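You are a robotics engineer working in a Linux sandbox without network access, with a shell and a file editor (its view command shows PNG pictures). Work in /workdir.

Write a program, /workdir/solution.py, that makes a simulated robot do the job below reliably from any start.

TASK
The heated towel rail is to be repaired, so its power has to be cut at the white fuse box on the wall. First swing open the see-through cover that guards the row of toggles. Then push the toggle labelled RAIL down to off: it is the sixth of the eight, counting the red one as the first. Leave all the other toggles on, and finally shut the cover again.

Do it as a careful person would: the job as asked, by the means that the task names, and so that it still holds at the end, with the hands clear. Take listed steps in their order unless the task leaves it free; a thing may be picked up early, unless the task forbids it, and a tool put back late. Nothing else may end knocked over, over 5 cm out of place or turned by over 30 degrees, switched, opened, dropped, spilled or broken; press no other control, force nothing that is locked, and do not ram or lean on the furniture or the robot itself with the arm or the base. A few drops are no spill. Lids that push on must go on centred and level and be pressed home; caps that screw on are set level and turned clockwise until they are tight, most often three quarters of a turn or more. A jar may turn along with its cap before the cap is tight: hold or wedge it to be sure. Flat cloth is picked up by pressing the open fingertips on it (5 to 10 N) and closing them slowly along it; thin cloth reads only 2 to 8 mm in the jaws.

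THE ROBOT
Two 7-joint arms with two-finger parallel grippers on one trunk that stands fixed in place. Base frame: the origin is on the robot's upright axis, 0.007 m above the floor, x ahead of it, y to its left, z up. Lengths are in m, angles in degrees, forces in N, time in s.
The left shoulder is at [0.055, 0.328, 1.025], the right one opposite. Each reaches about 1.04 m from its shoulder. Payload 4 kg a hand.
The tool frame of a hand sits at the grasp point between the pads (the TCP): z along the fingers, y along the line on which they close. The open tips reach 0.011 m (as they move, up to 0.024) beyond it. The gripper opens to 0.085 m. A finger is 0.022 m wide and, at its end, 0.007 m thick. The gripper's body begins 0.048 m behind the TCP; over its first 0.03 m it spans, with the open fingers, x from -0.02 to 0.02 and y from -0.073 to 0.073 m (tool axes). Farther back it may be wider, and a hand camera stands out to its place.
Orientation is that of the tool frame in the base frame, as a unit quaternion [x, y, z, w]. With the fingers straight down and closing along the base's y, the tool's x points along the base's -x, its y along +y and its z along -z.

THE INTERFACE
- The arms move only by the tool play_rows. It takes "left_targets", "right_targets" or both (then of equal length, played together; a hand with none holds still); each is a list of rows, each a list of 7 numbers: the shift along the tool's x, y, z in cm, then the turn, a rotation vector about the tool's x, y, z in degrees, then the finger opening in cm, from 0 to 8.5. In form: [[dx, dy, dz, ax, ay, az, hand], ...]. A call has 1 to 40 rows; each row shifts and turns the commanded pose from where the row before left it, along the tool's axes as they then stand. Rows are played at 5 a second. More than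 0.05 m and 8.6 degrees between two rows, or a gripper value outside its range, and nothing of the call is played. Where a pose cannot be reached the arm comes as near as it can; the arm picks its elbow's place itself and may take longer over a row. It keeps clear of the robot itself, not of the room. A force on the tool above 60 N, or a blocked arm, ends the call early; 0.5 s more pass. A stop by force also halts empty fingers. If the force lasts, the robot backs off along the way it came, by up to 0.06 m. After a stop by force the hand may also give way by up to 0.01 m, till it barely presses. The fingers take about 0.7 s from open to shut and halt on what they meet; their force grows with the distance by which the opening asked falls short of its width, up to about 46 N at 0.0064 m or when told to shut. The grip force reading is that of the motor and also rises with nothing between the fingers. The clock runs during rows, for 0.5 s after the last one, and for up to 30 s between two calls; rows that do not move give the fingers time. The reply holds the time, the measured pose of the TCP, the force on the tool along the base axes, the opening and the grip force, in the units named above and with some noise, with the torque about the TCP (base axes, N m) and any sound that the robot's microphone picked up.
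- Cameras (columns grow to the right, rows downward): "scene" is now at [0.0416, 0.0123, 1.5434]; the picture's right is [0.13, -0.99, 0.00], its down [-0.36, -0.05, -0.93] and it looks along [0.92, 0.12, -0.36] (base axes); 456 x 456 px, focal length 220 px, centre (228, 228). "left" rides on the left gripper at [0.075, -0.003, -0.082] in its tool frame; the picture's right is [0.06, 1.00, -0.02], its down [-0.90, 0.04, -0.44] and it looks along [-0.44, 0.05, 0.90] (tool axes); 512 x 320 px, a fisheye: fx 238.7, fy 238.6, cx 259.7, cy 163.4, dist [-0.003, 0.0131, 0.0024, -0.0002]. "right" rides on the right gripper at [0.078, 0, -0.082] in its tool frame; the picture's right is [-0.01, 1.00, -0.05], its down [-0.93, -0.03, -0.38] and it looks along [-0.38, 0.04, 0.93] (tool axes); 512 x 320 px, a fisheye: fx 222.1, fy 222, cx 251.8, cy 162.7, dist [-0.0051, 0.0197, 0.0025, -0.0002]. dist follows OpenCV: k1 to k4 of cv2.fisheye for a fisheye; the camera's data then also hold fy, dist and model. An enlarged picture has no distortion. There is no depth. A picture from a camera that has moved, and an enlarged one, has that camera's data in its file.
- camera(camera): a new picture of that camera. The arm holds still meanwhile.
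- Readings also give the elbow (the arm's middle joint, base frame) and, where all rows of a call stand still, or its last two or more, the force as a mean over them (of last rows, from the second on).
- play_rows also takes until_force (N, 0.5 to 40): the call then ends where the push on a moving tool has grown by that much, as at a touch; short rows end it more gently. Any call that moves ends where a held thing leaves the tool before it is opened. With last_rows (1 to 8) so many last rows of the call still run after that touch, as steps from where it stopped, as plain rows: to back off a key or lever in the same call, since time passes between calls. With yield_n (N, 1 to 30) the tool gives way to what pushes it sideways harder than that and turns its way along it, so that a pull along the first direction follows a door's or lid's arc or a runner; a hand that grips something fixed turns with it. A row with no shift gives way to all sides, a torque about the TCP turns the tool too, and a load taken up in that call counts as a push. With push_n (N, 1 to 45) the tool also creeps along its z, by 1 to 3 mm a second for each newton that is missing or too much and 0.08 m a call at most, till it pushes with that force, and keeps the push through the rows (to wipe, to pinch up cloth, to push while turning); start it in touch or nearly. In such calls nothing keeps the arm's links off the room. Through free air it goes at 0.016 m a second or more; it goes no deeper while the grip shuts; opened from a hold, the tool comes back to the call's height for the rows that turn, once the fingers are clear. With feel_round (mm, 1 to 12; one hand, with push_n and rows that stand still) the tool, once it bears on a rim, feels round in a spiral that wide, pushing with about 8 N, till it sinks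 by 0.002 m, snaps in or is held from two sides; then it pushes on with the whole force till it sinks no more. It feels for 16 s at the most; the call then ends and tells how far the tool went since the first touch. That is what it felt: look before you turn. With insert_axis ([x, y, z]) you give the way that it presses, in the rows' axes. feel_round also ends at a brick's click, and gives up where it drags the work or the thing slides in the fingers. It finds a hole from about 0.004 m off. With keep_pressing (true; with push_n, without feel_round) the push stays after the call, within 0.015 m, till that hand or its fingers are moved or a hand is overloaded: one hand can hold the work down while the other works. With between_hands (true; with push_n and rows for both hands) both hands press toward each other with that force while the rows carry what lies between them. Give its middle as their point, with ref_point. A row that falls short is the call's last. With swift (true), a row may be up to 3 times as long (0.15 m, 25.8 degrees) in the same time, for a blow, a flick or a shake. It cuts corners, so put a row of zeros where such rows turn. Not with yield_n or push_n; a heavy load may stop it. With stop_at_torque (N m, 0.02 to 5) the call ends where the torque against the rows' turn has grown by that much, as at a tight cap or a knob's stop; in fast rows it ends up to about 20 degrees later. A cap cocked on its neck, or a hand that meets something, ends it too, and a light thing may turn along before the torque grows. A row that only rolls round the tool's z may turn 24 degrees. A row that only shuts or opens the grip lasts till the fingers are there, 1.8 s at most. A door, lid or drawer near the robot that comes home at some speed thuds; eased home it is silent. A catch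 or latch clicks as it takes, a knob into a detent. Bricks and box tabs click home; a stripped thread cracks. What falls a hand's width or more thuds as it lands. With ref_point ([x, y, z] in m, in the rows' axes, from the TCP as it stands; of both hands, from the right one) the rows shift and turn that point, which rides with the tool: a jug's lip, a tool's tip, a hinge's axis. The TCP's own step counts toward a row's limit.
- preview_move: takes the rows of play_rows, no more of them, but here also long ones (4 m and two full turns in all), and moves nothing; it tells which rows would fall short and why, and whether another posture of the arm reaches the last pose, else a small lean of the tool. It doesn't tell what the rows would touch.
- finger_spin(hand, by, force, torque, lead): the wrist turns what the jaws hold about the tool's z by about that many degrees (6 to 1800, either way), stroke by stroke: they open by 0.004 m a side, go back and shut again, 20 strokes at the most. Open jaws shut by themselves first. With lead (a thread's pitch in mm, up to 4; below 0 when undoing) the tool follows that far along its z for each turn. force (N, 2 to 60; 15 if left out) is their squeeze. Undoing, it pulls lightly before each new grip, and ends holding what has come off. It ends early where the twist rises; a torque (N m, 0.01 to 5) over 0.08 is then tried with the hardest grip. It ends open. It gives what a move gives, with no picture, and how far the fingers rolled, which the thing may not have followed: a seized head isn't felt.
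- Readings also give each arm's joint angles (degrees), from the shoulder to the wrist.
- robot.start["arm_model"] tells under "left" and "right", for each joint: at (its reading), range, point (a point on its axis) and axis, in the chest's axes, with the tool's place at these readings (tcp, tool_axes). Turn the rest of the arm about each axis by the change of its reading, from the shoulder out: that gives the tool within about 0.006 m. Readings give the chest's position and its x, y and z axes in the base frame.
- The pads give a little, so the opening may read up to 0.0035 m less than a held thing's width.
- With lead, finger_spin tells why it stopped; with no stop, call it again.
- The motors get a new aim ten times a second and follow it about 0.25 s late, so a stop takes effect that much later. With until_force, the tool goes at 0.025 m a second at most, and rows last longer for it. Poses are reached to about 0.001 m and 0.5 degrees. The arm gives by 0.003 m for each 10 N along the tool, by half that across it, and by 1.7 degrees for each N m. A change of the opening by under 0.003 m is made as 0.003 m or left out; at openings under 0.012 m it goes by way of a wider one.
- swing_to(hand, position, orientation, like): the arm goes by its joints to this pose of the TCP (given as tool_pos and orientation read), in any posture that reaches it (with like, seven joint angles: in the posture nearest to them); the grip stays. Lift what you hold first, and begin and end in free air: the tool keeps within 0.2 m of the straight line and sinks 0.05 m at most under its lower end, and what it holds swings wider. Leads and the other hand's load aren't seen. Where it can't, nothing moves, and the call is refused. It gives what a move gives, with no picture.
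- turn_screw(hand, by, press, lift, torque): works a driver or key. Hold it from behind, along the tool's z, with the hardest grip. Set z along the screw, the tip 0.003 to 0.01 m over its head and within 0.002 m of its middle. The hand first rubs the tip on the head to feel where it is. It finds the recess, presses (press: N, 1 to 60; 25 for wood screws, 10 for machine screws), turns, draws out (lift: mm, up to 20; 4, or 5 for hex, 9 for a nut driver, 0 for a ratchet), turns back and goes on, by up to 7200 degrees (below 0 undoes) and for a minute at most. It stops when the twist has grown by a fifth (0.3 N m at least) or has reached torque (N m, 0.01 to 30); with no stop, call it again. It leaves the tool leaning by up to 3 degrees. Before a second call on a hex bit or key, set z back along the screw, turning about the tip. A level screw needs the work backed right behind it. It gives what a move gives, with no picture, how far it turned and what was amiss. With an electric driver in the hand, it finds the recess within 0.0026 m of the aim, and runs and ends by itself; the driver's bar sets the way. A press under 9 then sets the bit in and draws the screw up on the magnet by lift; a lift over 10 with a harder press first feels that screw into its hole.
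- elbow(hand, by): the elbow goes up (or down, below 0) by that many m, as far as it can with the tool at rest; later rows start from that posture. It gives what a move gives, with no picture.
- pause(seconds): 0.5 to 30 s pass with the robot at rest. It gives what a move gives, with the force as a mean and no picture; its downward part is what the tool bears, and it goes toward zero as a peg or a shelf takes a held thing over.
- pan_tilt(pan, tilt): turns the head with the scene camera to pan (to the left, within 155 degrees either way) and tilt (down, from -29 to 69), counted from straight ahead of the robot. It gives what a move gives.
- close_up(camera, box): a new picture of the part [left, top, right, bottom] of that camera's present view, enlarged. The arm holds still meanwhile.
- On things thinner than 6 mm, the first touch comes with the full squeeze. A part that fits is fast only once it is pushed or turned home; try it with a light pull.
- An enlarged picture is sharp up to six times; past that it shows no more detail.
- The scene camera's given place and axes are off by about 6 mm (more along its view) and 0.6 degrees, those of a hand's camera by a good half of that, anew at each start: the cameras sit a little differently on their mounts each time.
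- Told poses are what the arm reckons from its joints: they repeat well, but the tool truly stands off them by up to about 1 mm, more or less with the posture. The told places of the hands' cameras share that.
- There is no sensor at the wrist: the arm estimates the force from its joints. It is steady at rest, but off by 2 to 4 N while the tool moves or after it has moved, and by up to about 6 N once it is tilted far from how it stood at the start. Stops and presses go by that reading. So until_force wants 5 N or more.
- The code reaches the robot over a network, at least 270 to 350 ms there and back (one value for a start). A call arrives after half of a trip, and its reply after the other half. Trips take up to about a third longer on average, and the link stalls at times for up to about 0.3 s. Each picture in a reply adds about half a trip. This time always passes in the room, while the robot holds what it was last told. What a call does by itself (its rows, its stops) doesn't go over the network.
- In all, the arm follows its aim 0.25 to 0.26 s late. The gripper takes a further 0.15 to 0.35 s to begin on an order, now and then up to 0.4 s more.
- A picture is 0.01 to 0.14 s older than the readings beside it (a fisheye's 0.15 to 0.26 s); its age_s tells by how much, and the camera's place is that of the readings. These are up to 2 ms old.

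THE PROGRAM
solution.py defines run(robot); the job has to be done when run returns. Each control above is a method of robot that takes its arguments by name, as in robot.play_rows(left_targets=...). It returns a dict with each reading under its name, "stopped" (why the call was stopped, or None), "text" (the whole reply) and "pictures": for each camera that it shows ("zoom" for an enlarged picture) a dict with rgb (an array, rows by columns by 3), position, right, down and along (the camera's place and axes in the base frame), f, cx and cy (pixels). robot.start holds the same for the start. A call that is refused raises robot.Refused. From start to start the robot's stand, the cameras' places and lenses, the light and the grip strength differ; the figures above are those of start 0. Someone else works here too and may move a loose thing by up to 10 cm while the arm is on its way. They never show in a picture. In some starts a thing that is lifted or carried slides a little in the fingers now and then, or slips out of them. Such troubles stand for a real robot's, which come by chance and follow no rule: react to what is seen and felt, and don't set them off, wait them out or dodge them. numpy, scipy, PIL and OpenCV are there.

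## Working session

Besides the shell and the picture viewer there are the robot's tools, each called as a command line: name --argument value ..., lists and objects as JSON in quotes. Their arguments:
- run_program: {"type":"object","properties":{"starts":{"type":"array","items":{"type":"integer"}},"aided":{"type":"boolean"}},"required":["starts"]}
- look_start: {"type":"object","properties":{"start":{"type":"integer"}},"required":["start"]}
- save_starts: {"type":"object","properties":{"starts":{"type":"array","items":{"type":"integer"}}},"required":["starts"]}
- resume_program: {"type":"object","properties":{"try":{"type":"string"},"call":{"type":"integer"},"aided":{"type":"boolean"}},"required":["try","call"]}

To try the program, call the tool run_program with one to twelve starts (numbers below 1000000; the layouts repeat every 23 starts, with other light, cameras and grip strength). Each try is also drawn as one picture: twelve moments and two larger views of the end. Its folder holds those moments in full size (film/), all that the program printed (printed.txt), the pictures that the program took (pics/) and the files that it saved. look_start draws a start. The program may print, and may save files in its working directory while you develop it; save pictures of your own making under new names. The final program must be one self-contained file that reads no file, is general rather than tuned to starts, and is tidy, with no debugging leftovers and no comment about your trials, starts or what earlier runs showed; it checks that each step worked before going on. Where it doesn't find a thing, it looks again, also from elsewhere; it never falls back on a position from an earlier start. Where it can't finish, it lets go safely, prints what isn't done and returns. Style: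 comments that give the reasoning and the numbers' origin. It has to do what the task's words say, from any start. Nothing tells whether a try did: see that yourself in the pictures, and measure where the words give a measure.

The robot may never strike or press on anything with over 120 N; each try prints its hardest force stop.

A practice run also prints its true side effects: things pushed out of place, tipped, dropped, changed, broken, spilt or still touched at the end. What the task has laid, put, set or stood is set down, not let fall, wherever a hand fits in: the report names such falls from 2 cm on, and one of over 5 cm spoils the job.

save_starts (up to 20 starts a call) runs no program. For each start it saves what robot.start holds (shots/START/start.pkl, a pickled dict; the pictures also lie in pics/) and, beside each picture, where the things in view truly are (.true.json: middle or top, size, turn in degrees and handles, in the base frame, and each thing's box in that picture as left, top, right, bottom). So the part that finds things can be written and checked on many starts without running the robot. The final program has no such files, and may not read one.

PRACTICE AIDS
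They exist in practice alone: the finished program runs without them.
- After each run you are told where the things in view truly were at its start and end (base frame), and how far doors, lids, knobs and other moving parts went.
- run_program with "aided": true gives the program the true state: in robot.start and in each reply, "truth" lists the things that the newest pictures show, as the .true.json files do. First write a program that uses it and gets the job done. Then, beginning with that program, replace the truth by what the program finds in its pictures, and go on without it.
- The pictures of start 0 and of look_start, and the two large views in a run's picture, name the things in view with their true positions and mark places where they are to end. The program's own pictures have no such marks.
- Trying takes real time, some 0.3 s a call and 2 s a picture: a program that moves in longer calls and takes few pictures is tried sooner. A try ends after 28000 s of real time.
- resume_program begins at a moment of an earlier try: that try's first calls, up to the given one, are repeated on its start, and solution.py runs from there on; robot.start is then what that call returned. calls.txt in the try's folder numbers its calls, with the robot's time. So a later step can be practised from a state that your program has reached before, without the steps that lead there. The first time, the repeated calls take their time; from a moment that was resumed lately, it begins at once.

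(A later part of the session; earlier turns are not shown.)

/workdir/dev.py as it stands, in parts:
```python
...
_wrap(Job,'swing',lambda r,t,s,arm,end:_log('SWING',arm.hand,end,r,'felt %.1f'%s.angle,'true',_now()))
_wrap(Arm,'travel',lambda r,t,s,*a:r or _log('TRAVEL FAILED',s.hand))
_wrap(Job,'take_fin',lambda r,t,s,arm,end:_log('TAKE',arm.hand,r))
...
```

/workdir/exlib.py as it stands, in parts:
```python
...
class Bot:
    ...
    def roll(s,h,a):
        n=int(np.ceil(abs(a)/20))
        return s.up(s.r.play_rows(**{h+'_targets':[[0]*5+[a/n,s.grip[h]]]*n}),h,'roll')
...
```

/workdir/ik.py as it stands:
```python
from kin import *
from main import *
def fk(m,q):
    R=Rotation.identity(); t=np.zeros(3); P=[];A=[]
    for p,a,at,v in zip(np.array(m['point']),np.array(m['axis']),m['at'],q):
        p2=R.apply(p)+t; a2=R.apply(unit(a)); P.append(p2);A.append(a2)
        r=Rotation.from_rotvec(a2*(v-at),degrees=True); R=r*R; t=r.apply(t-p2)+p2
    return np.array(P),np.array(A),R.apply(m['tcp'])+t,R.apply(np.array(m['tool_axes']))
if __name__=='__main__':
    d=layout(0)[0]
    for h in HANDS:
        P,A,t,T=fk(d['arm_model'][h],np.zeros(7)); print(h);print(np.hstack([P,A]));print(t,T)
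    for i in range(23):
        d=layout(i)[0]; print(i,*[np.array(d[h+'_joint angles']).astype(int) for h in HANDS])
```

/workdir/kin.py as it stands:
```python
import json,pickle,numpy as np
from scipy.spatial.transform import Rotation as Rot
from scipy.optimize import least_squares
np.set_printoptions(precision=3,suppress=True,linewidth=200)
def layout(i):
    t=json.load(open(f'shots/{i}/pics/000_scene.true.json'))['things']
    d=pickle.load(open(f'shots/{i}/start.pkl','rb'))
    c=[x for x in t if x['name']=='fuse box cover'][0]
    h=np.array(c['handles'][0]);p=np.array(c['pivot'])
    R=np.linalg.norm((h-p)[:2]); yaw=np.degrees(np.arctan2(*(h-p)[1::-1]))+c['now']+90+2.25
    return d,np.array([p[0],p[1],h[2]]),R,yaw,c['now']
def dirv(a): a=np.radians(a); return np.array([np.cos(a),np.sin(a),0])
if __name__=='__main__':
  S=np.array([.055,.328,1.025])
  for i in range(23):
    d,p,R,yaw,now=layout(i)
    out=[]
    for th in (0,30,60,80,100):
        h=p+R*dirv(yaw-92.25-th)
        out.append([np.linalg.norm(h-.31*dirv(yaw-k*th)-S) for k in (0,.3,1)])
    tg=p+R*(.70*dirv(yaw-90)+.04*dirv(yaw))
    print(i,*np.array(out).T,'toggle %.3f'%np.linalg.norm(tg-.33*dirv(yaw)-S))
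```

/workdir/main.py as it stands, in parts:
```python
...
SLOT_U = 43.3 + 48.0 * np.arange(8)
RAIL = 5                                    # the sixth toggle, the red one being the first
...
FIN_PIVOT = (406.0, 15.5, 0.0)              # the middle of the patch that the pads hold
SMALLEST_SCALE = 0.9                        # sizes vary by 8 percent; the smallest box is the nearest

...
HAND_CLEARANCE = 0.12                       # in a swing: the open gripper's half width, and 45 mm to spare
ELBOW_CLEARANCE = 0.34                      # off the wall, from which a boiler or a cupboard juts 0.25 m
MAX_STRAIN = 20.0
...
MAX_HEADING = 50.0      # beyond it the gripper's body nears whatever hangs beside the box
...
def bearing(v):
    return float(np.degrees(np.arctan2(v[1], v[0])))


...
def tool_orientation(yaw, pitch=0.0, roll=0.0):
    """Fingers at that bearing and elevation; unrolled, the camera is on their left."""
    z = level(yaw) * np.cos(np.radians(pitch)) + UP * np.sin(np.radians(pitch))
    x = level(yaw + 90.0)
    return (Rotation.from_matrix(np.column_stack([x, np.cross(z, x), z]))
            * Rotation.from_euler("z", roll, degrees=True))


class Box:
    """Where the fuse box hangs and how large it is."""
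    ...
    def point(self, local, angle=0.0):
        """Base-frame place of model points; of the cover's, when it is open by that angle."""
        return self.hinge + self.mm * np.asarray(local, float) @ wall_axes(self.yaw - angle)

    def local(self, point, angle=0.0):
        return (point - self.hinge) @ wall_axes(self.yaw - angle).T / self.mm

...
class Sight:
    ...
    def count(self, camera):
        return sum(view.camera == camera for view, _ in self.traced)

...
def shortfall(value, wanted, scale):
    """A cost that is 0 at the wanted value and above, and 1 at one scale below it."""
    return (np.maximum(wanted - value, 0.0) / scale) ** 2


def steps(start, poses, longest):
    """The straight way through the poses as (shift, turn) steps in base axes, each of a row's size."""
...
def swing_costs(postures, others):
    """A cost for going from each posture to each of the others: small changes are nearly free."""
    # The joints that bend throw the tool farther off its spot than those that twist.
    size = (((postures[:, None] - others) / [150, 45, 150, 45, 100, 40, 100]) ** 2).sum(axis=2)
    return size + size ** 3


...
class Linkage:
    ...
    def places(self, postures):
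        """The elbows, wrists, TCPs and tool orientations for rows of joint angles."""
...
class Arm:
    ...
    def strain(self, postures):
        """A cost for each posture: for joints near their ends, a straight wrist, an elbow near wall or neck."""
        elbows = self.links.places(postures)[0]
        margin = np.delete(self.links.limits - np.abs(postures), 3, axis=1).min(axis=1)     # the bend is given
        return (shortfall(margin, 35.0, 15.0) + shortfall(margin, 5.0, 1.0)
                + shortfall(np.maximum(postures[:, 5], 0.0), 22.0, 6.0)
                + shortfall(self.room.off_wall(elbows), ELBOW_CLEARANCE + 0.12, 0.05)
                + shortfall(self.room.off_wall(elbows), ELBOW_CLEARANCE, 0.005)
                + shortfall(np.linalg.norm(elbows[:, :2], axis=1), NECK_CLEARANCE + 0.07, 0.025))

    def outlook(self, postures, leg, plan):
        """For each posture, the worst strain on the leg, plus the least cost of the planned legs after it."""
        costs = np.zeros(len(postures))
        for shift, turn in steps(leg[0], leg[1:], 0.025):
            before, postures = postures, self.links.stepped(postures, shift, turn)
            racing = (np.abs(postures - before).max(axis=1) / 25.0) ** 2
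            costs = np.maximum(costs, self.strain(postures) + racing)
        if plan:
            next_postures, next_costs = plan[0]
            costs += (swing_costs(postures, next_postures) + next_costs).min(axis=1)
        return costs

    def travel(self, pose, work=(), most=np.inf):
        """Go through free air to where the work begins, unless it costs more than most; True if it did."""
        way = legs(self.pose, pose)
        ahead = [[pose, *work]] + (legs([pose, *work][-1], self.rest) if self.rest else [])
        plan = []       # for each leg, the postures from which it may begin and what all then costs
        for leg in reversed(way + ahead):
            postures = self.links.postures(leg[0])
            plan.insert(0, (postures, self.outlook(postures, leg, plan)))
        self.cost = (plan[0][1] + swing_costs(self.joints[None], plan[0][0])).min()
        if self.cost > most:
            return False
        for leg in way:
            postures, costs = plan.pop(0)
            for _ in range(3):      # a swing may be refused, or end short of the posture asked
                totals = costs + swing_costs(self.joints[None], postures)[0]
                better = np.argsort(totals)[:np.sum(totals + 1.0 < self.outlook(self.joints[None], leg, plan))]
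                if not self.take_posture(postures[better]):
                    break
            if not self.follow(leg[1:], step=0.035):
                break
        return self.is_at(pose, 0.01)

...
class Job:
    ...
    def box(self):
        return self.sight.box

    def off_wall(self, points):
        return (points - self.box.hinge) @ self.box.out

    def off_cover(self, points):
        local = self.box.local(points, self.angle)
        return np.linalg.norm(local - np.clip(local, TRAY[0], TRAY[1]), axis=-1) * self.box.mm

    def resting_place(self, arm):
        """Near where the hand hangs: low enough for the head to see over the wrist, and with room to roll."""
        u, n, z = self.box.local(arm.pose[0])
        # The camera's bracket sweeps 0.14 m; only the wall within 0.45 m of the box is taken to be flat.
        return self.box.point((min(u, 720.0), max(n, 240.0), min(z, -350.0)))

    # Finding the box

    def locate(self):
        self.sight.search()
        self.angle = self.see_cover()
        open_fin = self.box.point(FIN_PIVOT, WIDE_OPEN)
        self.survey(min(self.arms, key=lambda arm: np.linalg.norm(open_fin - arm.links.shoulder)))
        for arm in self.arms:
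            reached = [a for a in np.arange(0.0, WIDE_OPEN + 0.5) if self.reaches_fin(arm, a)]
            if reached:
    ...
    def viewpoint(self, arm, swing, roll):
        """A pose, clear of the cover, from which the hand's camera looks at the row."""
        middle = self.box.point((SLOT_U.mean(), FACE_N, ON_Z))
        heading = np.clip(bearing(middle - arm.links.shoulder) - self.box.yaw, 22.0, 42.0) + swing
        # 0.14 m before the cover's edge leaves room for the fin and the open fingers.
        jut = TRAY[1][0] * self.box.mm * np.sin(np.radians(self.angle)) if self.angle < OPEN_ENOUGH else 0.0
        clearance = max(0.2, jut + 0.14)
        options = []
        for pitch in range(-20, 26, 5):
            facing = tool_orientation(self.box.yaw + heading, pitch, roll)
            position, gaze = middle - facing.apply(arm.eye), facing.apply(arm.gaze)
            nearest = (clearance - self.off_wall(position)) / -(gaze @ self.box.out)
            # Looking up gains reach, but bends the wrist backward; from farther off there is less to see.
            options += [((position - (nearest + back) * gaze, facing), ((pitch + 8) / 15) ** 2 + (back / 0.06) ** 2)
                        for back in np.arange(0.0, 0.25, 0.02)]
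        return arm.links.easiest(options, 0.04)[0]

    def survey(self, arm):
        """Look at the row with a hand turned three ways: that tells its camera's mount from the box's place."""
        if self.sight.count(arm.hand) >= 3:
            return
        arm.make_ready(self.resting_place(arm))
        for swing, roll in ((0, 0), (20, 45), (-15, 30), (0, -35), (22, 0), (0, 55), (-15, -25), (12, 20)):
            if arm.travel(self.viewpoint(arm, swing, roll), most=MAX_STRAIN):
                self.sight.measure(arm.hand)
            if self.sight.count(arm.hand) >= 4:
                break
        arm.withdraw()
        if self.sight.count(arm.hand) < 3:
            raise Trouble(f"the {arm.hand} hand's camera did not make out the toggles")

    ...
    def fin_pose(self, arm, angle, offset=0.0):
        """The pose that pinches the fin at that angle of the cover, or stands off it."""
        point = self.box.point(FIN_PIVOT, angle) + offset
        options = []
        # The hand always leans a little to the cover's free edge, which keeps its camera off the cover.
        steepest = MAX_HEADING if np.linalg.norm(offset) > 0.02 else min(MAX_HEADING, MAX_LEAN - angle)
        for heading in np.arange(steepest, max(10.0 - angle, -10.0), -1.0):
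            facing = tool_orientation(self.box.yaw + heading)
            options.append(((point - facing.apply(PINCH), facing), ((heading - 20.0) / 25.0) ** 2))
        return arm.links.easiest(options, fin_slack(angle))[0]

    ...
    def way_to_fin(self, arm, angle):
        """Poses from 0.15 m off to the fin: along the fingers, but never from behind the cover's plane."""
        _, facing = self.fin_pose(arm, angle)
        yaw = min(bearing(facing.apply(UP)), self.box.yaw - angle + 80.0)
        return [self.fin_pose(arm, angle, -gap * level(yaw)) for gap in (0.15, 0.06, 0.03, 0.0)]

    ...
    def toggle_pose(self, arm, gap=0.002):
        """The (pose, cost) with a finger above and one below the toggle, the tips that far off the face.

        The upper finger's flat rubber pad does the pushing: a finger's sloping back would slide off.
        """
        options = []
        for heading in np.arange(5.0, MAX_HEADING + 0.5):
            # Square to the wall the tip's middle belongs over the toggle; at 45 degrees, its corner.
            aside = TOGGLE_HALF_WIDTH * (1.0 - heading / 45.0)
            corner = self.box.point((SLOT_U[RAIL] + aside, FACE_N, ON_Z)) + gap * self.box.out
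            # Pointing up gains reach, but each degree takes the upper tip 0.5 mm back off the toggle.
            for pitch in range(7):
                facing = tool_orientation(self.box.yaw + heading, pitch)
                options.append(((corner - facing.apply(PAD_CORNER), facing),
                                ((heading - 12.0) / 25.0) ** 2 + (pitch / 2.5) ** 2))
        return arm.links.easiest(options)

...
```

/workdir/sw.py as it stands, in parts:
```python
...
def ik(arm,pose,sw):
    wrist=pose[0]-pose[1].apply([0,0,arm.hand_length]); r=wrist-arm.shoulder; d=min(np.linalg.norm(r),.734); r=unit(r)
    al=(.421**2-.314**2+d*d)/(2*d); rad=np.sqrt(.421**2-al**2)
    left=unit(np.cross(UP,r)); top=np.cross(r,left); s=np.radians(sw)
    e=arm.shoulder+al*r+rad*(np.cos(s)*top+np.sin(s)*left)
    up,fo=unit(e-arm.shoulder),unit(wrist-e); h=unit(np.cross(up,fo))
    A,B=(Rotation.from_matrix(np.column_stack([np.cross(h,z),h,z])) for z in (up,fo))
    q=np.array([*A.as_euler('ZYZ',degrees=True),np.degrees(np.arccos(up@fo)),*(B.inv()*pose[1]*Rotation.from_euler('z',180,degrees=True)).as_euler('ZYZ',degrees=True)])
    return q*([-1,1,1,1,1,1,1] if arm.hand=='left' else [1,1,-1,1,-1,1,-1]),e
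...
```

```bash
cd /workdir && python3 - <<'E'
s=open('main.py').read()
s=s.replace('shortfall(np.maximum(postures[:, 5], 0.0), 22.0, 6.0)','shortfall(np.abs(postures[:, 5]), 18.0, 12.0)')
s=s.replace('''        plan = []       # for each leg, the postures from which it may begin and what all then costs
''','''        # For each leg, the postures from which it may begin and what all that follows then costs.
        # It has to end as it began: with the wrist bent backward, the joints beside it have no room left.
        postures = self.links.postures(ahead[-1][-1])
        plan = [(postures, 50.0 * (postures[:, 5] < 0))]
''')
s=s.replace('''        if plan:
            next_postures, next_costs = plan[0]
            costs += (swing_costs(postures, next_postures) + next_costs).min(axis=1)
        return costs
''','''        next_postures, next_costs = plan[0]
        return min(len(leg) - 1, 3) * costs + (swing_costs(postures, next_postures) + next_costs).min(axis=1)
''')
open('main.py','w').write(s)
E
OMP_NUM_THREADS=1 python3 fake.py
```

```text
gaps: boiler safe arms neck cover
0 ok sw19 [4, 0] mg0 q6:0 el0.45 j27 [316  89 229  89  71] l0 l0 l4 l1 L8 L1251 L111 32s
1 ok sw12 [4, 0] mg14 q6:0 el0.56 j28 [400  81 346 162 148] l0 l1 l3 l0 L10 L1 L9 34s
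2 ok sw6 [4, 4] mg15 q6:13 el0.41 j27 [193  98 258 152 134] l1 l1 l1 l1 r1 r1 r1 r1 L1 R3 L1 R4 52s
3 ok sw13 [4, 0] mg5 q6:1 el0.57 j31 [399  79 270 170 151] l1 l4 l1 l2 L12 L2 L12 35s
4 ok sw22 [4, 4] mg4 q6:12 el0.35 j26 [101  74 214 144 136] l1 l1 l3 l1 r15 r8 r23! r12 r6 L3 R21 L3 48s
5 ok sw11 [4, 0] mg21 q6:1 el0.54 j34 [406  86 324 183 148] l2 l0 l0 l5 L9 L2 L13 29s
6 ok sw5 [4, 0] mg20 q6:2 el0.55 j26 [408  82 320 100 138] l0 l0 l1 l0 L11 L3 L8 31s
7 ok sw7 [4, 4] mg9 q6:4 el0.38 j28 [146  95 189 180 136] l1 l1 l1 l1 r1 r0 r1 r1 L8 R2 L5 R5 48s
8 ok sw28 [4, 4] mg4 q6:5 el0.36 j29 [104  92 196 133 151] l1 l1 l1 l1 r6 r2 r10 r3 L4 R11 L4 R17 48s
9 ok sw4 [4, 4] mg18 q6:11 el0.45 j29 [234  89 187 153 151] l1 l1 l1 l1 r1 r1 r1 r1 R6 L5 R1 L5 R5 54s
10 ok sw15 [4, 0] mg0 q6:15 el0.57 j21 [421  82 352 174 151] l0 l0 l4 l1 L8 L1 L8 33s
11 ok sw7 [4, 4] mg18 q6:13 el0.48 j22 [110  90 148 141 151] l1 l1 l1 l1 r1 r1 r1 r1 R3 L3 R1 L4 R3 54s
12 ok sw5 [4, 0] mg14 q6:11 el0.57 j20 [466  93 365 175 143] l1 l1 l5 l1 L3 L1 L2 32s
13 ok sw25 [4, 0] mg0 q6:4 el0.48 j25 [338  87 224  68  84] l0 l1 l4 l1 L9 L73 L118 34s
14 ok sw6 [4, 4] mg0 q6:7 el0.40 j31 [151  87 216 170 114] l1 l1 l1 l2 r0 r1 r1 r1 R2 L3 R2 L3 R3 53s
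15 ok sw12 [4, 0] mg0 q6:1 el0.54 j22 [418  88 371 171 142] l0 l0 l1 l3 L9 L2 L10 29s
16 ok sw1 [4, 0] mg22 q6:19 el0.44 j13 [364  91 600 291 108] l2 l2 l1 l1 L2 L1 L2 31s
17 ok sw1 [4, 0] mg23 q6:15 el0.49 j15 [377  90 599 317 103] l1 l2 l1 l1 L2 L1 L2 30s
18 ok sw21 [4, 0] mg0 q6:0 el0.54 j29 [417  88 153  21 148] l0 l3 l0 l3 L64 L75 L261 34s
19 ok sw15 [4, 4] mg9 q6:7 el0.37 j28 [124  85 214 162 151] l1 l1 l2 l1 r1 r1 r3 r1 R10 L4 R6 L3 R7 29s
20 ok sw5 [4, 0] mg0 q6:6 el0.55 j31 [456  95 381 193 139] l1 l1 l3 l1 L5 L1 L4 32s
21 ok sw18 [4, 4] mg10 q6:10 el0.37 j26 [129  92 246 171 138] l1 l1 l4 l2 r1 r1 r3 r1 L2 R6 L2 R7 26s
22 ok sw2 [4, 0] mg19 q6:11 el0.58 j32 [458  96 384 216 136] l1 l1 l2 l1 L3 L1 L3 31s
```

```bash
cd /workdir && cat sw.py | head -20; cat > map.py <<'E'
import sys
from ik import *
import matplotlib; matplotlib.use('Agg'); import matplotlib.pyplot as plt
def job_for(i):
    d,p,R,yaw,now=layout(i)
    class F: start=d
    j=Job(F); j.sight.box=Box(p,yaw,R/.4055); j.angle=0; return j
ids=[int(a) for a in sys.argv[1:]]
fig,ax=plt.subplots(2,len(ids),figsize=(4*len(ids),8))
for c,i in enumerate(ids):
    j=job_for(i); a=j.arms[0]; rest=(j.resting_place(a),tool_orientation(0.,-90.)); L=a.links; lim=L.limits.copy(); L.limits=lim+999
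    print(i,'shoulder',j.box.local(L.shoulder).astype(int),'yaw %.0f'%j.box.yaw,'rest',j.box.local(rest[0]).astype(int))
    trip=j.way_to_fin(a,0)+[j.fin_pose(a,x) for x in np.linspace(0,95,12)[1:]]+j.way_to_fin(a,95)[2::-1]+[rest]
    p,R=rest; M=[];marks=[]
    for k,t in enumerate(trip):
        for sh,tu in steps((p,R),[t],.02):
            p=p+sh;R=Rotation.from_rotvec(tu,degrees=True)*R; M.append(L.postures((p,R)))
        if k in(3,14): marks.append(len(M))
    M=np.array(M).reshape(len(M),2,2,72,7)
    for w in range(2):
        Q=M[:,w]; mg=np.delete(lim-abs(Q),3,-1).min(-1).max(1); q6=abs(Q[:,0,:,5])
        e=L.places(Q[:,0].reshape(-1,7))[0]; neck=np.linalg.norm(e[:,:2],axis=1).reshape(-1,72)
        im=np.stack([np.clip(mg/30,0,1)]*3,-1); im[q6<15]*=[1,.3,.3]; im[neck<.17]*=[.3,.3,1]
        ax[w,c].imshow(np.roll(im,-18,1).transpose(1,0,2),aspect='auto'); [ax[w,c].axvline(m,c='g') for m in marks]; ax[w,c].set_title('%d %s'%(i,['unflipped','flipped'][w])); ax[w,c].axhline(36,c='y')
plt.tight_layout();plt.savefig('map.png',dpi=70)
E
python3 map.py 0 13 18 3 5
```

```text
from ik import *
import warnings; warnings.simplefilter('ignore')
class FR:
    def __init__(s,d): s.start=d
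def job_for(i):
    d,p,R,yaw,now=layout(i); j=Job(FR(d)); j.sight.box=Box(p,yaw,R/.4055); j.angle=now; return j,d
def ik(arm,pose,sw):
    wrist=pose[0]-pose[1].apply([0,0,arm.hand_length]); r=wrist-arm.shoulder; d=min(np.linalg.norm(r),.734); r=unit(r)
    al=(.421**2-.314**2+d*d)/(2*d); rad=np.sqrt(.421**2-al**2)
    left=unit(np.cross(UP,r)); top=np.cross(r,left); s=np.radians(sw)
    e=arm.shoulder+al*r+rad*(np.cos(s)*top+np.sin(s)*left)
    up,fo=unit(e-arm.shoulder),unit(wrist-e); h=unit(np.cross(up,fo))
    A,B=(Rotation.from_matrix(np.column_stack([np.cross(h,z),h,z])) for z in (up,fo))
    q=np.array([*A.as_euler('ZYZ',degrees=True),np.degrees(np.arccos(up@fo)),*(B.inv()*pose[1]*Rotation.from_euler('z',180,degrees=True)).as_euler('ZYZ',degrees=True)])
    return q*([-1,1,1,1,1,1,1] if arm.hand=='left' else [1,1,-1,1,-1,1,-1]),e
if __name__=='__main__':
    import os
    if not os.path.exists('work.pkl'):
        W={'left':[],'right':[]}
        for i in range(23):Traceback (most recent call last):
  File "/workdir/map.py", line 3, in <module>
    import matplotlib; matplotlib.use('Agg'); import matplotlib.pyplot as plt
    ^^^^^^^^^^^^^^^^^
ModuleNotFoundError: No module named 'matplotlib'
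```

View /workdir/map.png

```text
The path /workdir/map.png does not exist. Please provide a valid path.
```

```bash
cd /workdir && python3 - <<'E'
s=open('map.py').read()
s=s.replace("import matplotlib; matplotlib.use('Agg'); import matplotlib.pyplot as plt\n","").replace("fig,ax=plt.subplots(2,len(ids),figsize=(4*len(ids),8))","out=np.full((2*300,260*len(ids),3),128,np.uint8)")
a=s.index("        ax[w,c].imshow")
s=s[:a]+'''        im=np.roll(im,-18,1).transpose(1,0,2); im[:,marks]=[0,.7,0]; im[36,::2]=[.8,.8,0]
        im=cv2.resize((im*255).astype(np.uint8),(250,288),interpolation=0); cv2.putText(im,'%d %s'%(i,'+-'[w]),(5,20),0,.7,(255,128,0),2); out[300*w:300*w+288,260*c:260*c+250]=im
cv2.imwrite('map.png',out[...,::-1])
'''
s=s.replace("np.roll(im,-18,1)","np.roll(im,36-int(e.reshape(-1,72,3)[0,:,2].argmax()),1)")
open('map.py','w').write(s)
E
python3 map.py 0 13 18 3 5
```

```text
0 shoulder [ 544  861 -361] yaw -39 rest [ 328  611 -349]
13 shoulder [ 586  930 -351] yaw -51 rest [ 323  722 -350]
18 shoulder [ 341  948 -347] yaw -44 rest [ 110  716 -350]
3 shoulder [ 575  950 -318] yaw -51 rest [ 313  749 -350]
5 shoulder [ 546  876 -330] yaw -46 rest [ 297  643 -350]
```

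View /workdir/map.png

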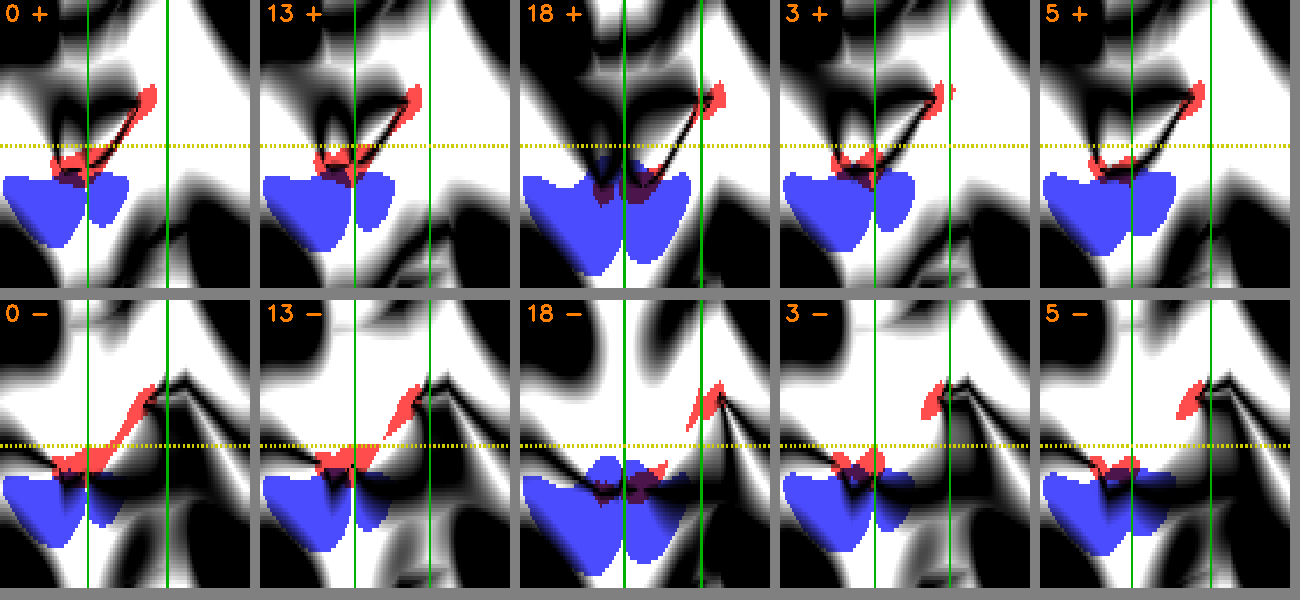

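```bash
cd /workdir && python3 - <<'E'
s=open('main.py').read()
s=s.replace('''        # The hand always leans a little to the cover's free edge, which keeps its camera off the cover.
''','''        handy = self.handy_heading(arm, point)
        # Toward the hinge it may lean by 5 degrees only, or the fingertips' corner would meet the cover.
''').replace('max(10.0 - angle, -10.0), -1.0):','max(-5.5 - angle, -25.0), -1.0):').replace('((heading - 20.0) / 25.0) ** 2','((heading - handy) / 25.0) ** 2')
s=s.replace('''    # Finding the box
''','''    def handy_heading(self, arm, point):
        """A heading that keeps the wrist bent, and away from its camera: there its joints have room."""
        return min(bearing(point - arm.links.shoulder) - self.box.yaw - 22.0, 20.0)

    # Finding the box
''')
s=s.replace('np.clip(bearing(middle - arm.links.shoulder) - self.box.yaw, 22.0, 42.0) + swing','np.clip(bearing(middle - arm.links.shoulder) - self.box.yaw - 10.0, 5.0, 42.0) + swing')
s=s.replace('np.arange(5.0, MAX_HEADING + 0.5)','np.arange(2.0, MAX_HEADING + 0.5)').replace('((heading - 12.0) / 25.0) ** 2','((heading - handy) / 25.0) ** 2').replace('''        options = []
        for heading in np.arange(2.0''','''        options, handy = [], min(self.handy_heading(arm, self.box.point((SLOT_U[RAIL], 0.0, 0.0))), 12.0)
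        for heading in np.arange(2.0''')
open('main.py','w').write(s)
E
OMP_NUM_THREADS=1 python3 fake.py
```

```text
gaps: boiler safe arms neck cover
0 ok sw1 [4, 0] mg27 q6:11 el0.61 j19 [522  97 395 197 148] l0 l0 l0 l1 L1 L1 L1 31s
1 ok sw6 [4, 0] mg12 q6:9 el0.60 j22 [482  94 368 172 152] l0 l0 l5 l2 L1 L1 L1 33s
2 ok sw6 [4, 4] mg15 q6:23 el0.41 j20 [193  98 265 152 134] l1 l1 l1 l1 r1 r1 r1 r1 L1 R3 L1 R4 49s
3 ok sw6 [4, 0] mg3 q6:11 el0.56 j26 [482  92 344 196 152] l0 l18 l6 l5 L1 L2 L1 35s
4 ok sw18 [4, 4] mg4 q6:23 el0.35 j17 [101  74 231 144 136] l1 l1 l1 l1 r15 r8 r23! r12 r6 L2 R21 L2 45s
5 ok sw5 [4, 0] mg8 q6:0 el0.56 j25 [505  94 387 166 151] l0 l1 l5 l2 L1 L1 L1 29s
6 ok sw4 [4, 0] mg15 q6:0 el0.51 j22 [480  95 411 203 138] l0 l0 l0 l0 L1 L1 L1 30s
7 ok sw3 [4, 4] mg12 q6:28 el0.38 j21 [146  95 195 180 136] l1 l0 l1 l1 r1 r0 r1 r1 L1 R2 L1 R5 47s
8 ok sw25 [4, 4] mg4 q6:8 el0.36 j16 [104  93 193 133 151] l1 l1 l2 l1 r6 r2 r10 r3 L1 R11 L1 R17 50s
9 ok sw4 [4, 4] mg18 q6:14 el0.44 j28 [234  89 229 156 151] l1 l1 l3 l1 r1 r1 r1 r1 R6 L1 R1 L1 R5 48s
10 ok sw5 [4, 0] mg10 q6:4 el0.55 j17 [478  95 357 194 151] l0 l1 l6 l3 L1 L1 L1 34s
11 ok sw3 [4, 4] mg18 q6:1 el0.46 j43 [110  93 266 158 151] l1 l1 l5 l1 r1 r1 r2 r1 R3 L1 R1 L1 R2 48s
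12 ok sw0 [4, 0] mg23 q6:18 el0.53 j15 [551 103 413 207 143] l1 l1 l1 l1 L2 L1 L1 33s
13 ok sw6 [4, 0] mg10 q6:0 el0.56 j18 [512  95 380 180 152] l0 l0 l6 l2 L1 L1 L1 30s
14 ok sw4 [4, 4] mg6 q6:19 el0.40 j22 [151  87 198 170 151] l1 l1 l2 l1 r0 r1 r1 r1 R2 L2 R2 L2 R3 52s
15 ok sw3 [4, 0] mg22 q6:12 el0.58 j20 [515  96 397 198 142] l0 l0 l0 l0 L1 L1 L2 25s
16 ok sw1 [4, 0] mg22 q6:25 el0.44 j13 [364 105 600 326 108] l2 l1 l1 l1 L2 L1 L2 29s
17 ok sw1 [4, 0] mg23 q6:21 el0.49 j15 [377 104 599 334 103] l1 l2 l1 l1 L2 L1 L1 29s
18 ok sw5 [4, 0] mg21 q6:0 el0.63 j39 [510  95 249 177 152] l0 l3 l2 l0 L1 L6 L10 34s
19 ok sw15 [4, 4] mg9 q6:19 el0.37 j26 [124  85 214 162 151] l1 l1 l1 l1 r1 r1 r3 r1 R10 L2 R6 L1 R7 27s
20 ok sw0 [4, 0] mg17 q6:10 el0.59 j26 [559 103 446 237 139] l1 l1 l1 l1 L1 L1 L1 33s
21 ok sw14 [4, 4] mg10 q6:20 el0.37 j24 [129  92 230 171 138] l1 l0 l2 l1 r1 r1 r3 r1 L2 R6 L2 R7 25s
22 ok sw3 [4, 0] mg24 q6:11 el0.54 j16 [500 105 393 203 136] l1 l1 l1 l1 L2 L1 L1 31s
```

```bash
cd /workdir && cat > vc.py <<'E'
import sys
from ik import *
from multiprocessing import Pool
def job_for(i):
    d,p,R,yaw,now=layout(i)
    class F: start=d
    j=Job(F); j.sight.box=Box(p,yaw,R/.4055); j.angle=now; return j
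C=[(0,0),(25,0),(25,40),(0,40),(-12,30),(-12,0),(-12,-30),(0,-30),(12,-25)]
def f(x):
    i,h=x; j=job_for(i); a=j.arms[h]; a.rest=(j.resting_place(a),tool_orientation(0.,-90.)); P=a.links.postures(a.rest); P=P[P[:,5]>0]; q=P[(a.strain(P)+(P[:,1]/30)**2).argmin()]
    a.reading=dict(a.reading); a.reading[a.hand+'_joint angles']=q; a.reading[a.hand+'_tool_pos']=a.rest[0]; a.reading[a.hand+'_orientation']=a.rest[1].as_quat(); o=[]
    for c in C: a.travel(j.viewpoint(a,*c),most=-1); o.append(a.cost)
    return '%d %s sh %s n=%.2f rest strain %.1f %s'%(i,a.hand,j.box.local(a.links.shoulder).astype(int),j.off_wall(a.links.shoulder),a.strain(q[None])[0],np.round(o).astype(int))
print(C);print('\n'.join(Pool(4).map(f,[(i,1) for i in (4,8,19,21,7,2)]+[(i,0) for i in (1,3,5,11,13,18)])))
E
OMP_NUM_THREADS=1 python3 vc.py
```

```text
[(0, 0), (25, 0), (25, 40), (0, 40), (-12, 30), (-12, 0), (-12, -30), (0, -30), (12, -25)]
4 right sh [ 951  296 -450] n=0.31 rest strain 0.6 [15  2  4 15 22 22 20 15  5]
8 right sh [ 986  349 -433] n=0.36 rest strain 0.2 [ 6  1  1  7 11  9  8  4  2]
19 right sh [ 988  402 -443] n=0.41 rest strain 0.2 [1 1 1 1 4 2 1 1 1]
21 right sh [ 978  397 -453] n=0.41 rest strain 0.3 [1 1 2 2 4 2 1 1 1]
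7 right sh [ 952  435 -425] n=0.45 rest strain 0.0 [1 0 1 1 1 1 1 1 0]
2 right sh [ 881  424 -479] n=0.46 rest strain 0.2 [1 1 2 1 1 1 1 1 1]
1 left sh [ 596  899 -358] n=0.86 rest strain 0.0 [0 0 0 0 0 0 0 0 1]
3 left sh [ 575  950 -318] n=0.89 rest strain 0.0 [0 3 0 0 0 0 0 0 1]
5 left sh [ 546  876 -330] n=0.82 rest strain 0.0 [0 2 0 0 0 0 0 0 1]
11 left sh [ 331  951 -467] n=1.01 rest strain 0.2 [1 2 1 1 1 1 1 1 1]
13 left sh [ 586  930 -351] n=0.88 rest strain 0.0 [0 1 0 0 0 0 0 0 1]
18 left sh [ 341  948 -347] n=0.90 rest strain 0.0 [0 1 0 0 0 0 0 0 1]
```

```bash
cd /workdir && python3 - <<'E'
s=open('main.py').read()
s=s.replace('((0, 0), (20, 45), (-15, 30), (0, -35), (22, 0), (0, 55), (-15, -25), (12, 20))','((0, 0), (-12, 35), (3, -35), (20, 40), (20, 0), (0, 55), (-12, -25), (10, 20))').replace('- 10.0, 5.0, 42.0)','- 10.0, 5.0, 46.0)')
s=s.replace('''    def off_cover(self, points):''','''    def off_furniture(self, points):
        u, n, _ = self.box.local(points).T
        return np.hypot(np.maximum(FURNITURE_U - u, 0.0), np.maximum(n - FURNITURE_N, 0.0)) * self.box.mm

    def off_cover(self, points):''')
s=s.replace('''SMALLEST_SCALE = 0.9 ''','''FURNITURE_U, FURNITURE_N = 920.0, 230.0     # the boiler to the box's right: its near side and its front
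SMALLEST_SCALE = 0.9 ''')
s=s.replace('''ELBOW_CLEARANCE = 0.34                      # off the wall, from which a boiler or a cupboard juts 0.25 m''','''ELBOW_CLEARANCE = 0.1                       # the arm's half thickness, and 45 mm to spare''')
s=s.replace('self.room.off_wall(elbows), ELBOW_CLEARANCE + 0.12, 0.05','self.room.off_wall(elbows), ELBOW_CLEARANCE + 0.1, 0.04').replace('self.room.off_wall(elbows)','self.room.off_furniture(elbows)')
open('main.py','w').write(s)
E
OMP_NUM_THREADS=1 python3 fake.py;  OMP_NUM_THREADS=1 python3 fake.py 4 | grep -v " l " | sed 's/  */ /g; s/\[ /[/g'| cut -c1-56 | sed -n 7,75p
```

```text
gaps: boiler safe arms neck cover
0 ok sw0 [4, 0] mg27 q6:8 el0.61 j17 [522  97 395 197 148] l0 l0 l1 l1 L1 L1 L1 30s
1 ok sw5 [4, 0] mg13 q6:9 el0.59 j22 [493  94 370 196 152] l0 l2 l1 l0 L1 L1 L1 34s
2 ok sw8 [4, 4] mg15 q6:29 el0.39 j16 [140  98 265 150 137] l1 l1 l1 l0 r1 r1 r1 r1 L2 R1 L2 R3 49s
3 ok sw8 [4, 0] mg4 q6:11 el0.56 j26 [482  92 344 196 152] l0 l4 l12 l18 L2 L2 L1 36s
4 ok sw18 [4, 4] mg4 q6:24 el0.35 j14 [101  74 173 160 136] l1 l1 l1 l0 r10 r9 r5 r4 L1 R9 L1 42s
5 ok sw2 [4, 0] mg13 q6:0 el0.62 j25 [505  94 395 199 151] l0 l3 l1 l0 L1 L1 L1 31s
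6 ok sw3 [4, 0] mg8 q6:0 el0.63 j25 [521  95 449 219 138] l0 l0 l0 l0 L2 L4 L1 30s
7 ok sw5 [4, 4] mg12 q6:27 el0.40 j14 [111  95 195 168 138] l1 l1 l1 l0 r1 r1 r0 r0 L2 R1 L1 R4 49s
8 ok sw22 [4, 4] mg4 q6:14 el0.34 j14 [104  93 196 133 151] l1 l1 l1 l0 r2 r3 r1 r1 L2 R2 L1 R10 47s
9 ok sw6 [4, 4] mg15 q6:19 el0.43 j18 [234  89 229 163 151] l1 l1 l1 l1 r1 r1 r1 r1 R6 L1 R1 L1 R5 54s
10 ok sw3 [4, 0] mg13 q6:4 el0.55 j14 [446  95 340 198 151] l0 l5 l2 l0 L1 L1 L1 32s
11 ok sw6 [4, 4] mg18 q6:15 el0.46 j23 [110  93 256 160 151] l1 l1 l1 l1 r1 r1 r1 r1 R3 L1 R1 L1 R2 54s
12 ok sw0 [4, 0] mg23 q6:10 el0.57 j15 [560 103 413 207 143] l1 l1 l1 l0 L2 L1 L2 31s
13 ok sw6 [4, 0] mg18 q6:0 el0.56 j17 [512  95 380 196 152] l0 l3 l1 l0 L1 L1 L1 33s
14 ok sw5 [4, 4] mg18 q6:17 el0.39 j20 [151  87 218 181 151] l1 l1 l1 l1 r0 r1 r1 r0 R2 L2 R1 L2 R2 53s
15 ok sw4 [4, 0] mg22 q6:10 el0.58 j11 [515  96 397 198 142] l0 l0 l1 l0 L1 L1 L2 28s
16 ok sw0 [4, 0] mg16 q6:25 el0.39 j13 [364 105 600 319 108] l2 l1 l1 l1 L2 L1 L2 32s
17 ok sw0 [4, 0] mg16 q6:22 el0.44 j15 [377 104 599 334 103] l1 l1 l1 l1 L2 L1 L1 26s
18 ok sw9 [4, 0] mg11 q6:0 el0.63 j39 [510  95 249 177 152] l0 l0 l3 l8 L1 L6 L10 31s
19 ok sw4 [4, 4] mg9 q6:21 el0.35 j15 [113  85 214 173 151] l1 l1 l1 l0 r1 r1 r1 r1 R4 L2 R1 L1 R4 28s
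20 ok sw0 [4, 0] mg17 q6:17 el0.58 j18 [559 103 446 275 139] l1 l1 l1 l1 L1 L1 L1 28s
21 ok sw8 [4, 4] mg10 q6:28 el0.34 j16 [123  92 230 192 137] l1 l1 l1 l0 r1 r2 r1 r1 L2 R2 L2 R4 24s
22 ok sw0 [4, 0] mg24 q6:13 el0.58 j16 [565 105 427 216 136] l1 l1 l1 l1 L2 L1 L2 28s
 T 0.6153742429980215 True
S r [88 9 100 92 -8 89 -166]
S r [111 15 121 96 -13 91 -170]
 T 13.52591346191732 True
r r [130 18 128 99 -14 92 -147] [720 240 -352]
r r [141 15 133 99 -10 91 -119] [720 240 -352]
r r [150 12 138 99 -8 90 -90] [720 240 -352]
S r [129 19 128 99 -15 92 -78]
r r [140 15 132 99 -11 91 -51] [720 240 -352]
 T 6.852800410936752 True
r r [149 13 138 99 -8 90 -22] [720 240 -352]
S r [129 19 128 99 -15 92 -11]
r r [140 15 132 99 -11 91 15] [720 240 -352]
r r [149 13 138 99 -8 90 45] [720 240 -352]
S r [129 19 128 99 -15 92 56]
r r [140 15 132 99 -11 91 83] [720 240 -352]
 T 2.833110722286579 True
r r [138 18 125 87 -10 85 75] [638 240 -284]
r r [129 22 114 78 -7 76 68] [557 240 -217]
S r [142 13 111 78 8 76 55]
r r [121 19 93 71 13 65 51] [476 240 -150]
S r [114 8 68 71 33 70 37]
r r [101 21 68 64 33 56 36] [395 241 -82]
S r [79 13 27 64 56 65 25]
r r [75 25 32 53 65 54 17] [313 241 -15]
 T 10.219673601933303 True
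S r [58 23 0 53 83 64 14]
r r [60 29 4 51 93 65 -11] [294 241 -15]
r r [61 39 7 41 97 71 -29] [275 241 -16]
 T 8.903395467481296 True
r r [61 27 5 58 95 64 -9] [302 241 -23]
r r [60 19 1 62 85 61 21] [330 241 -31]
S r [82 22 40 62 68 50 24]
r r [79 17 32 58 57 57 60] [358 241 -39]
 T 5.044236241483893 True
S r [92 22 59 58 40 51 67]
r r [97 14 60 55 36 53 55] [394 241 15]
S r [104 20 81 55 17 50 64]
r r [113 14 88 51 13 51 48] [430 241 69]
S r [112 18 97 51 1 51 55]
r r [122 14 108 47 -3 52 38] [466 241 124]
 T 3.9636242217980793 True
r r [148 14 133 56 -8 64 48] [517 241 28]
S r [133 19 133 56 -25 67 57]
r r [142 19 142 64 -25 79 65] [567 240 -66]
r r [146 19 145 74 -22 88 73] [618 240 -161]
r r [147 18 143 86 -17 92 78] [669 240 -257]
r r [147 13 136 99 -9 90 80] [720 240 -352]
 T 2.0211786155392324 True
 T 1.4224718604061877 True
 T 0.531973579029731 True
r r [145 16 131 88 -5 85 73] [652 216 -284]
r r [138 17 122 81 1 75 65] [585 193 -215]
r r [126 20 109 76 8 63 59] [518 170 -147]
S r [134 12 105 76 23 65 48]
r r [111 20 91 72 27 50 43] [450 147 -79]
S r [102 9 63 72 50 59 29]
r r [88 22 66 66 53 42 20] [383 124 -10]
 T 8.533983072776875 True
r r [57 30 51 49 37 36 32] [310 31 -10]
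r r [49 34 46 41 32 36 37] [289 5 -10]
r r [49 34 46 41 32 36 37] [289 5 -10]
r r [49 34 46 41 32 36 37] [289 5 -10]
r r [49 34 46 41 32 36 37] [289 5 -10]
r r [87 22 65 65 53 43 21] [383 124 -6]
r r [101 9 63 71 50 59 30] [450 147 -76]
S r [110 21 93 71 22 50 46]
r r [132 14 105 75 20 65 50] [518 170 -145]
r r [148 13 124 80 8 76 59] [585 193 -214]
```

```bash
cd /workdir && sed -i "s/_wrap(Arm,'travel',lambda r,t,s,\*a:r or _log('TRAVEL FAILED',s.hand))/_wrap(Arm,'travel',lambda r,t,s,*a:_log('TRAVEL','ok' if r else 'FAILED',s.hand,'%.1f'%getattr(s,'cost',0),'%.1fs'%t))/" dev.py && cat main.py dev.py > solution.py && cat > st.py <<'E'
import re,sys,glob,numpy as np
lim=np.array([175,126,175,999,175,117,175])
for f in sorted(sum([glob.glob('runs/%s*/log.txt'%a) for a in sys.argv[1:]],[])):
    t=open(f).read(); Q=np.array([eval(x) for x in re.findall(r' q (\[.*?\])',t)]); E=np.array([eval(x) for x in re.findall(r' el (\[.*?\])',t)])
    dq=[int(x) for x in re.findall(r'dq (\d+)',t)]; F=np.array([eval(x) for x in re.findall(r' F (\[.*?\])',t)])
    k=int(f.split('start')[1].split('/')[0]); tg=re.findall('TOGGLE (.*)',t)
    print('%d(L%d)'%(k,k%23),'t',re.findall(r' t ([\d.]+)',t)[-1],'sw',len(dq),'dq',sorted(dq)[-2:],'ref',t.count('REFUSED'),'tf',t.count('FAILED'),'oor',t.count('out of reach'),'mg',(lim-abs(Q)).min(),'el',int(np.hypot(np.maximum(940-E[:,0],0),np.maximum(E[:,1]-215,0)).min()),'F',int(np.linalg.norm(F,axis=1).max()),
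      'M',''.join(x[0] for x in re.findall(r'MEASURE \w+ (\w+)',t)),'take',''.join(x[0] for x in re.findall(r'TAKE \w+ (\w+)',t)),'sw',''.join(x[0] for x in re.findall(r'SWING \w+ \S+ (\w+)',t)),'push',''.join(x[0] for x in re.findall(r'PUSH \w+ \S+ (\w+)',t)),'clk',t.count('click')-1,
      'cov',re.findall(r'COVER scene \S+ (\S+) true \S+ score (\S+)',t)[-1],'tog',tg and '%.2f'%min(abs(float(x)) for x in tg[-1].split()),*re.findall(r'err fin (\[.*?\])',t)[-1:])
E
```

```text
(no output)
```

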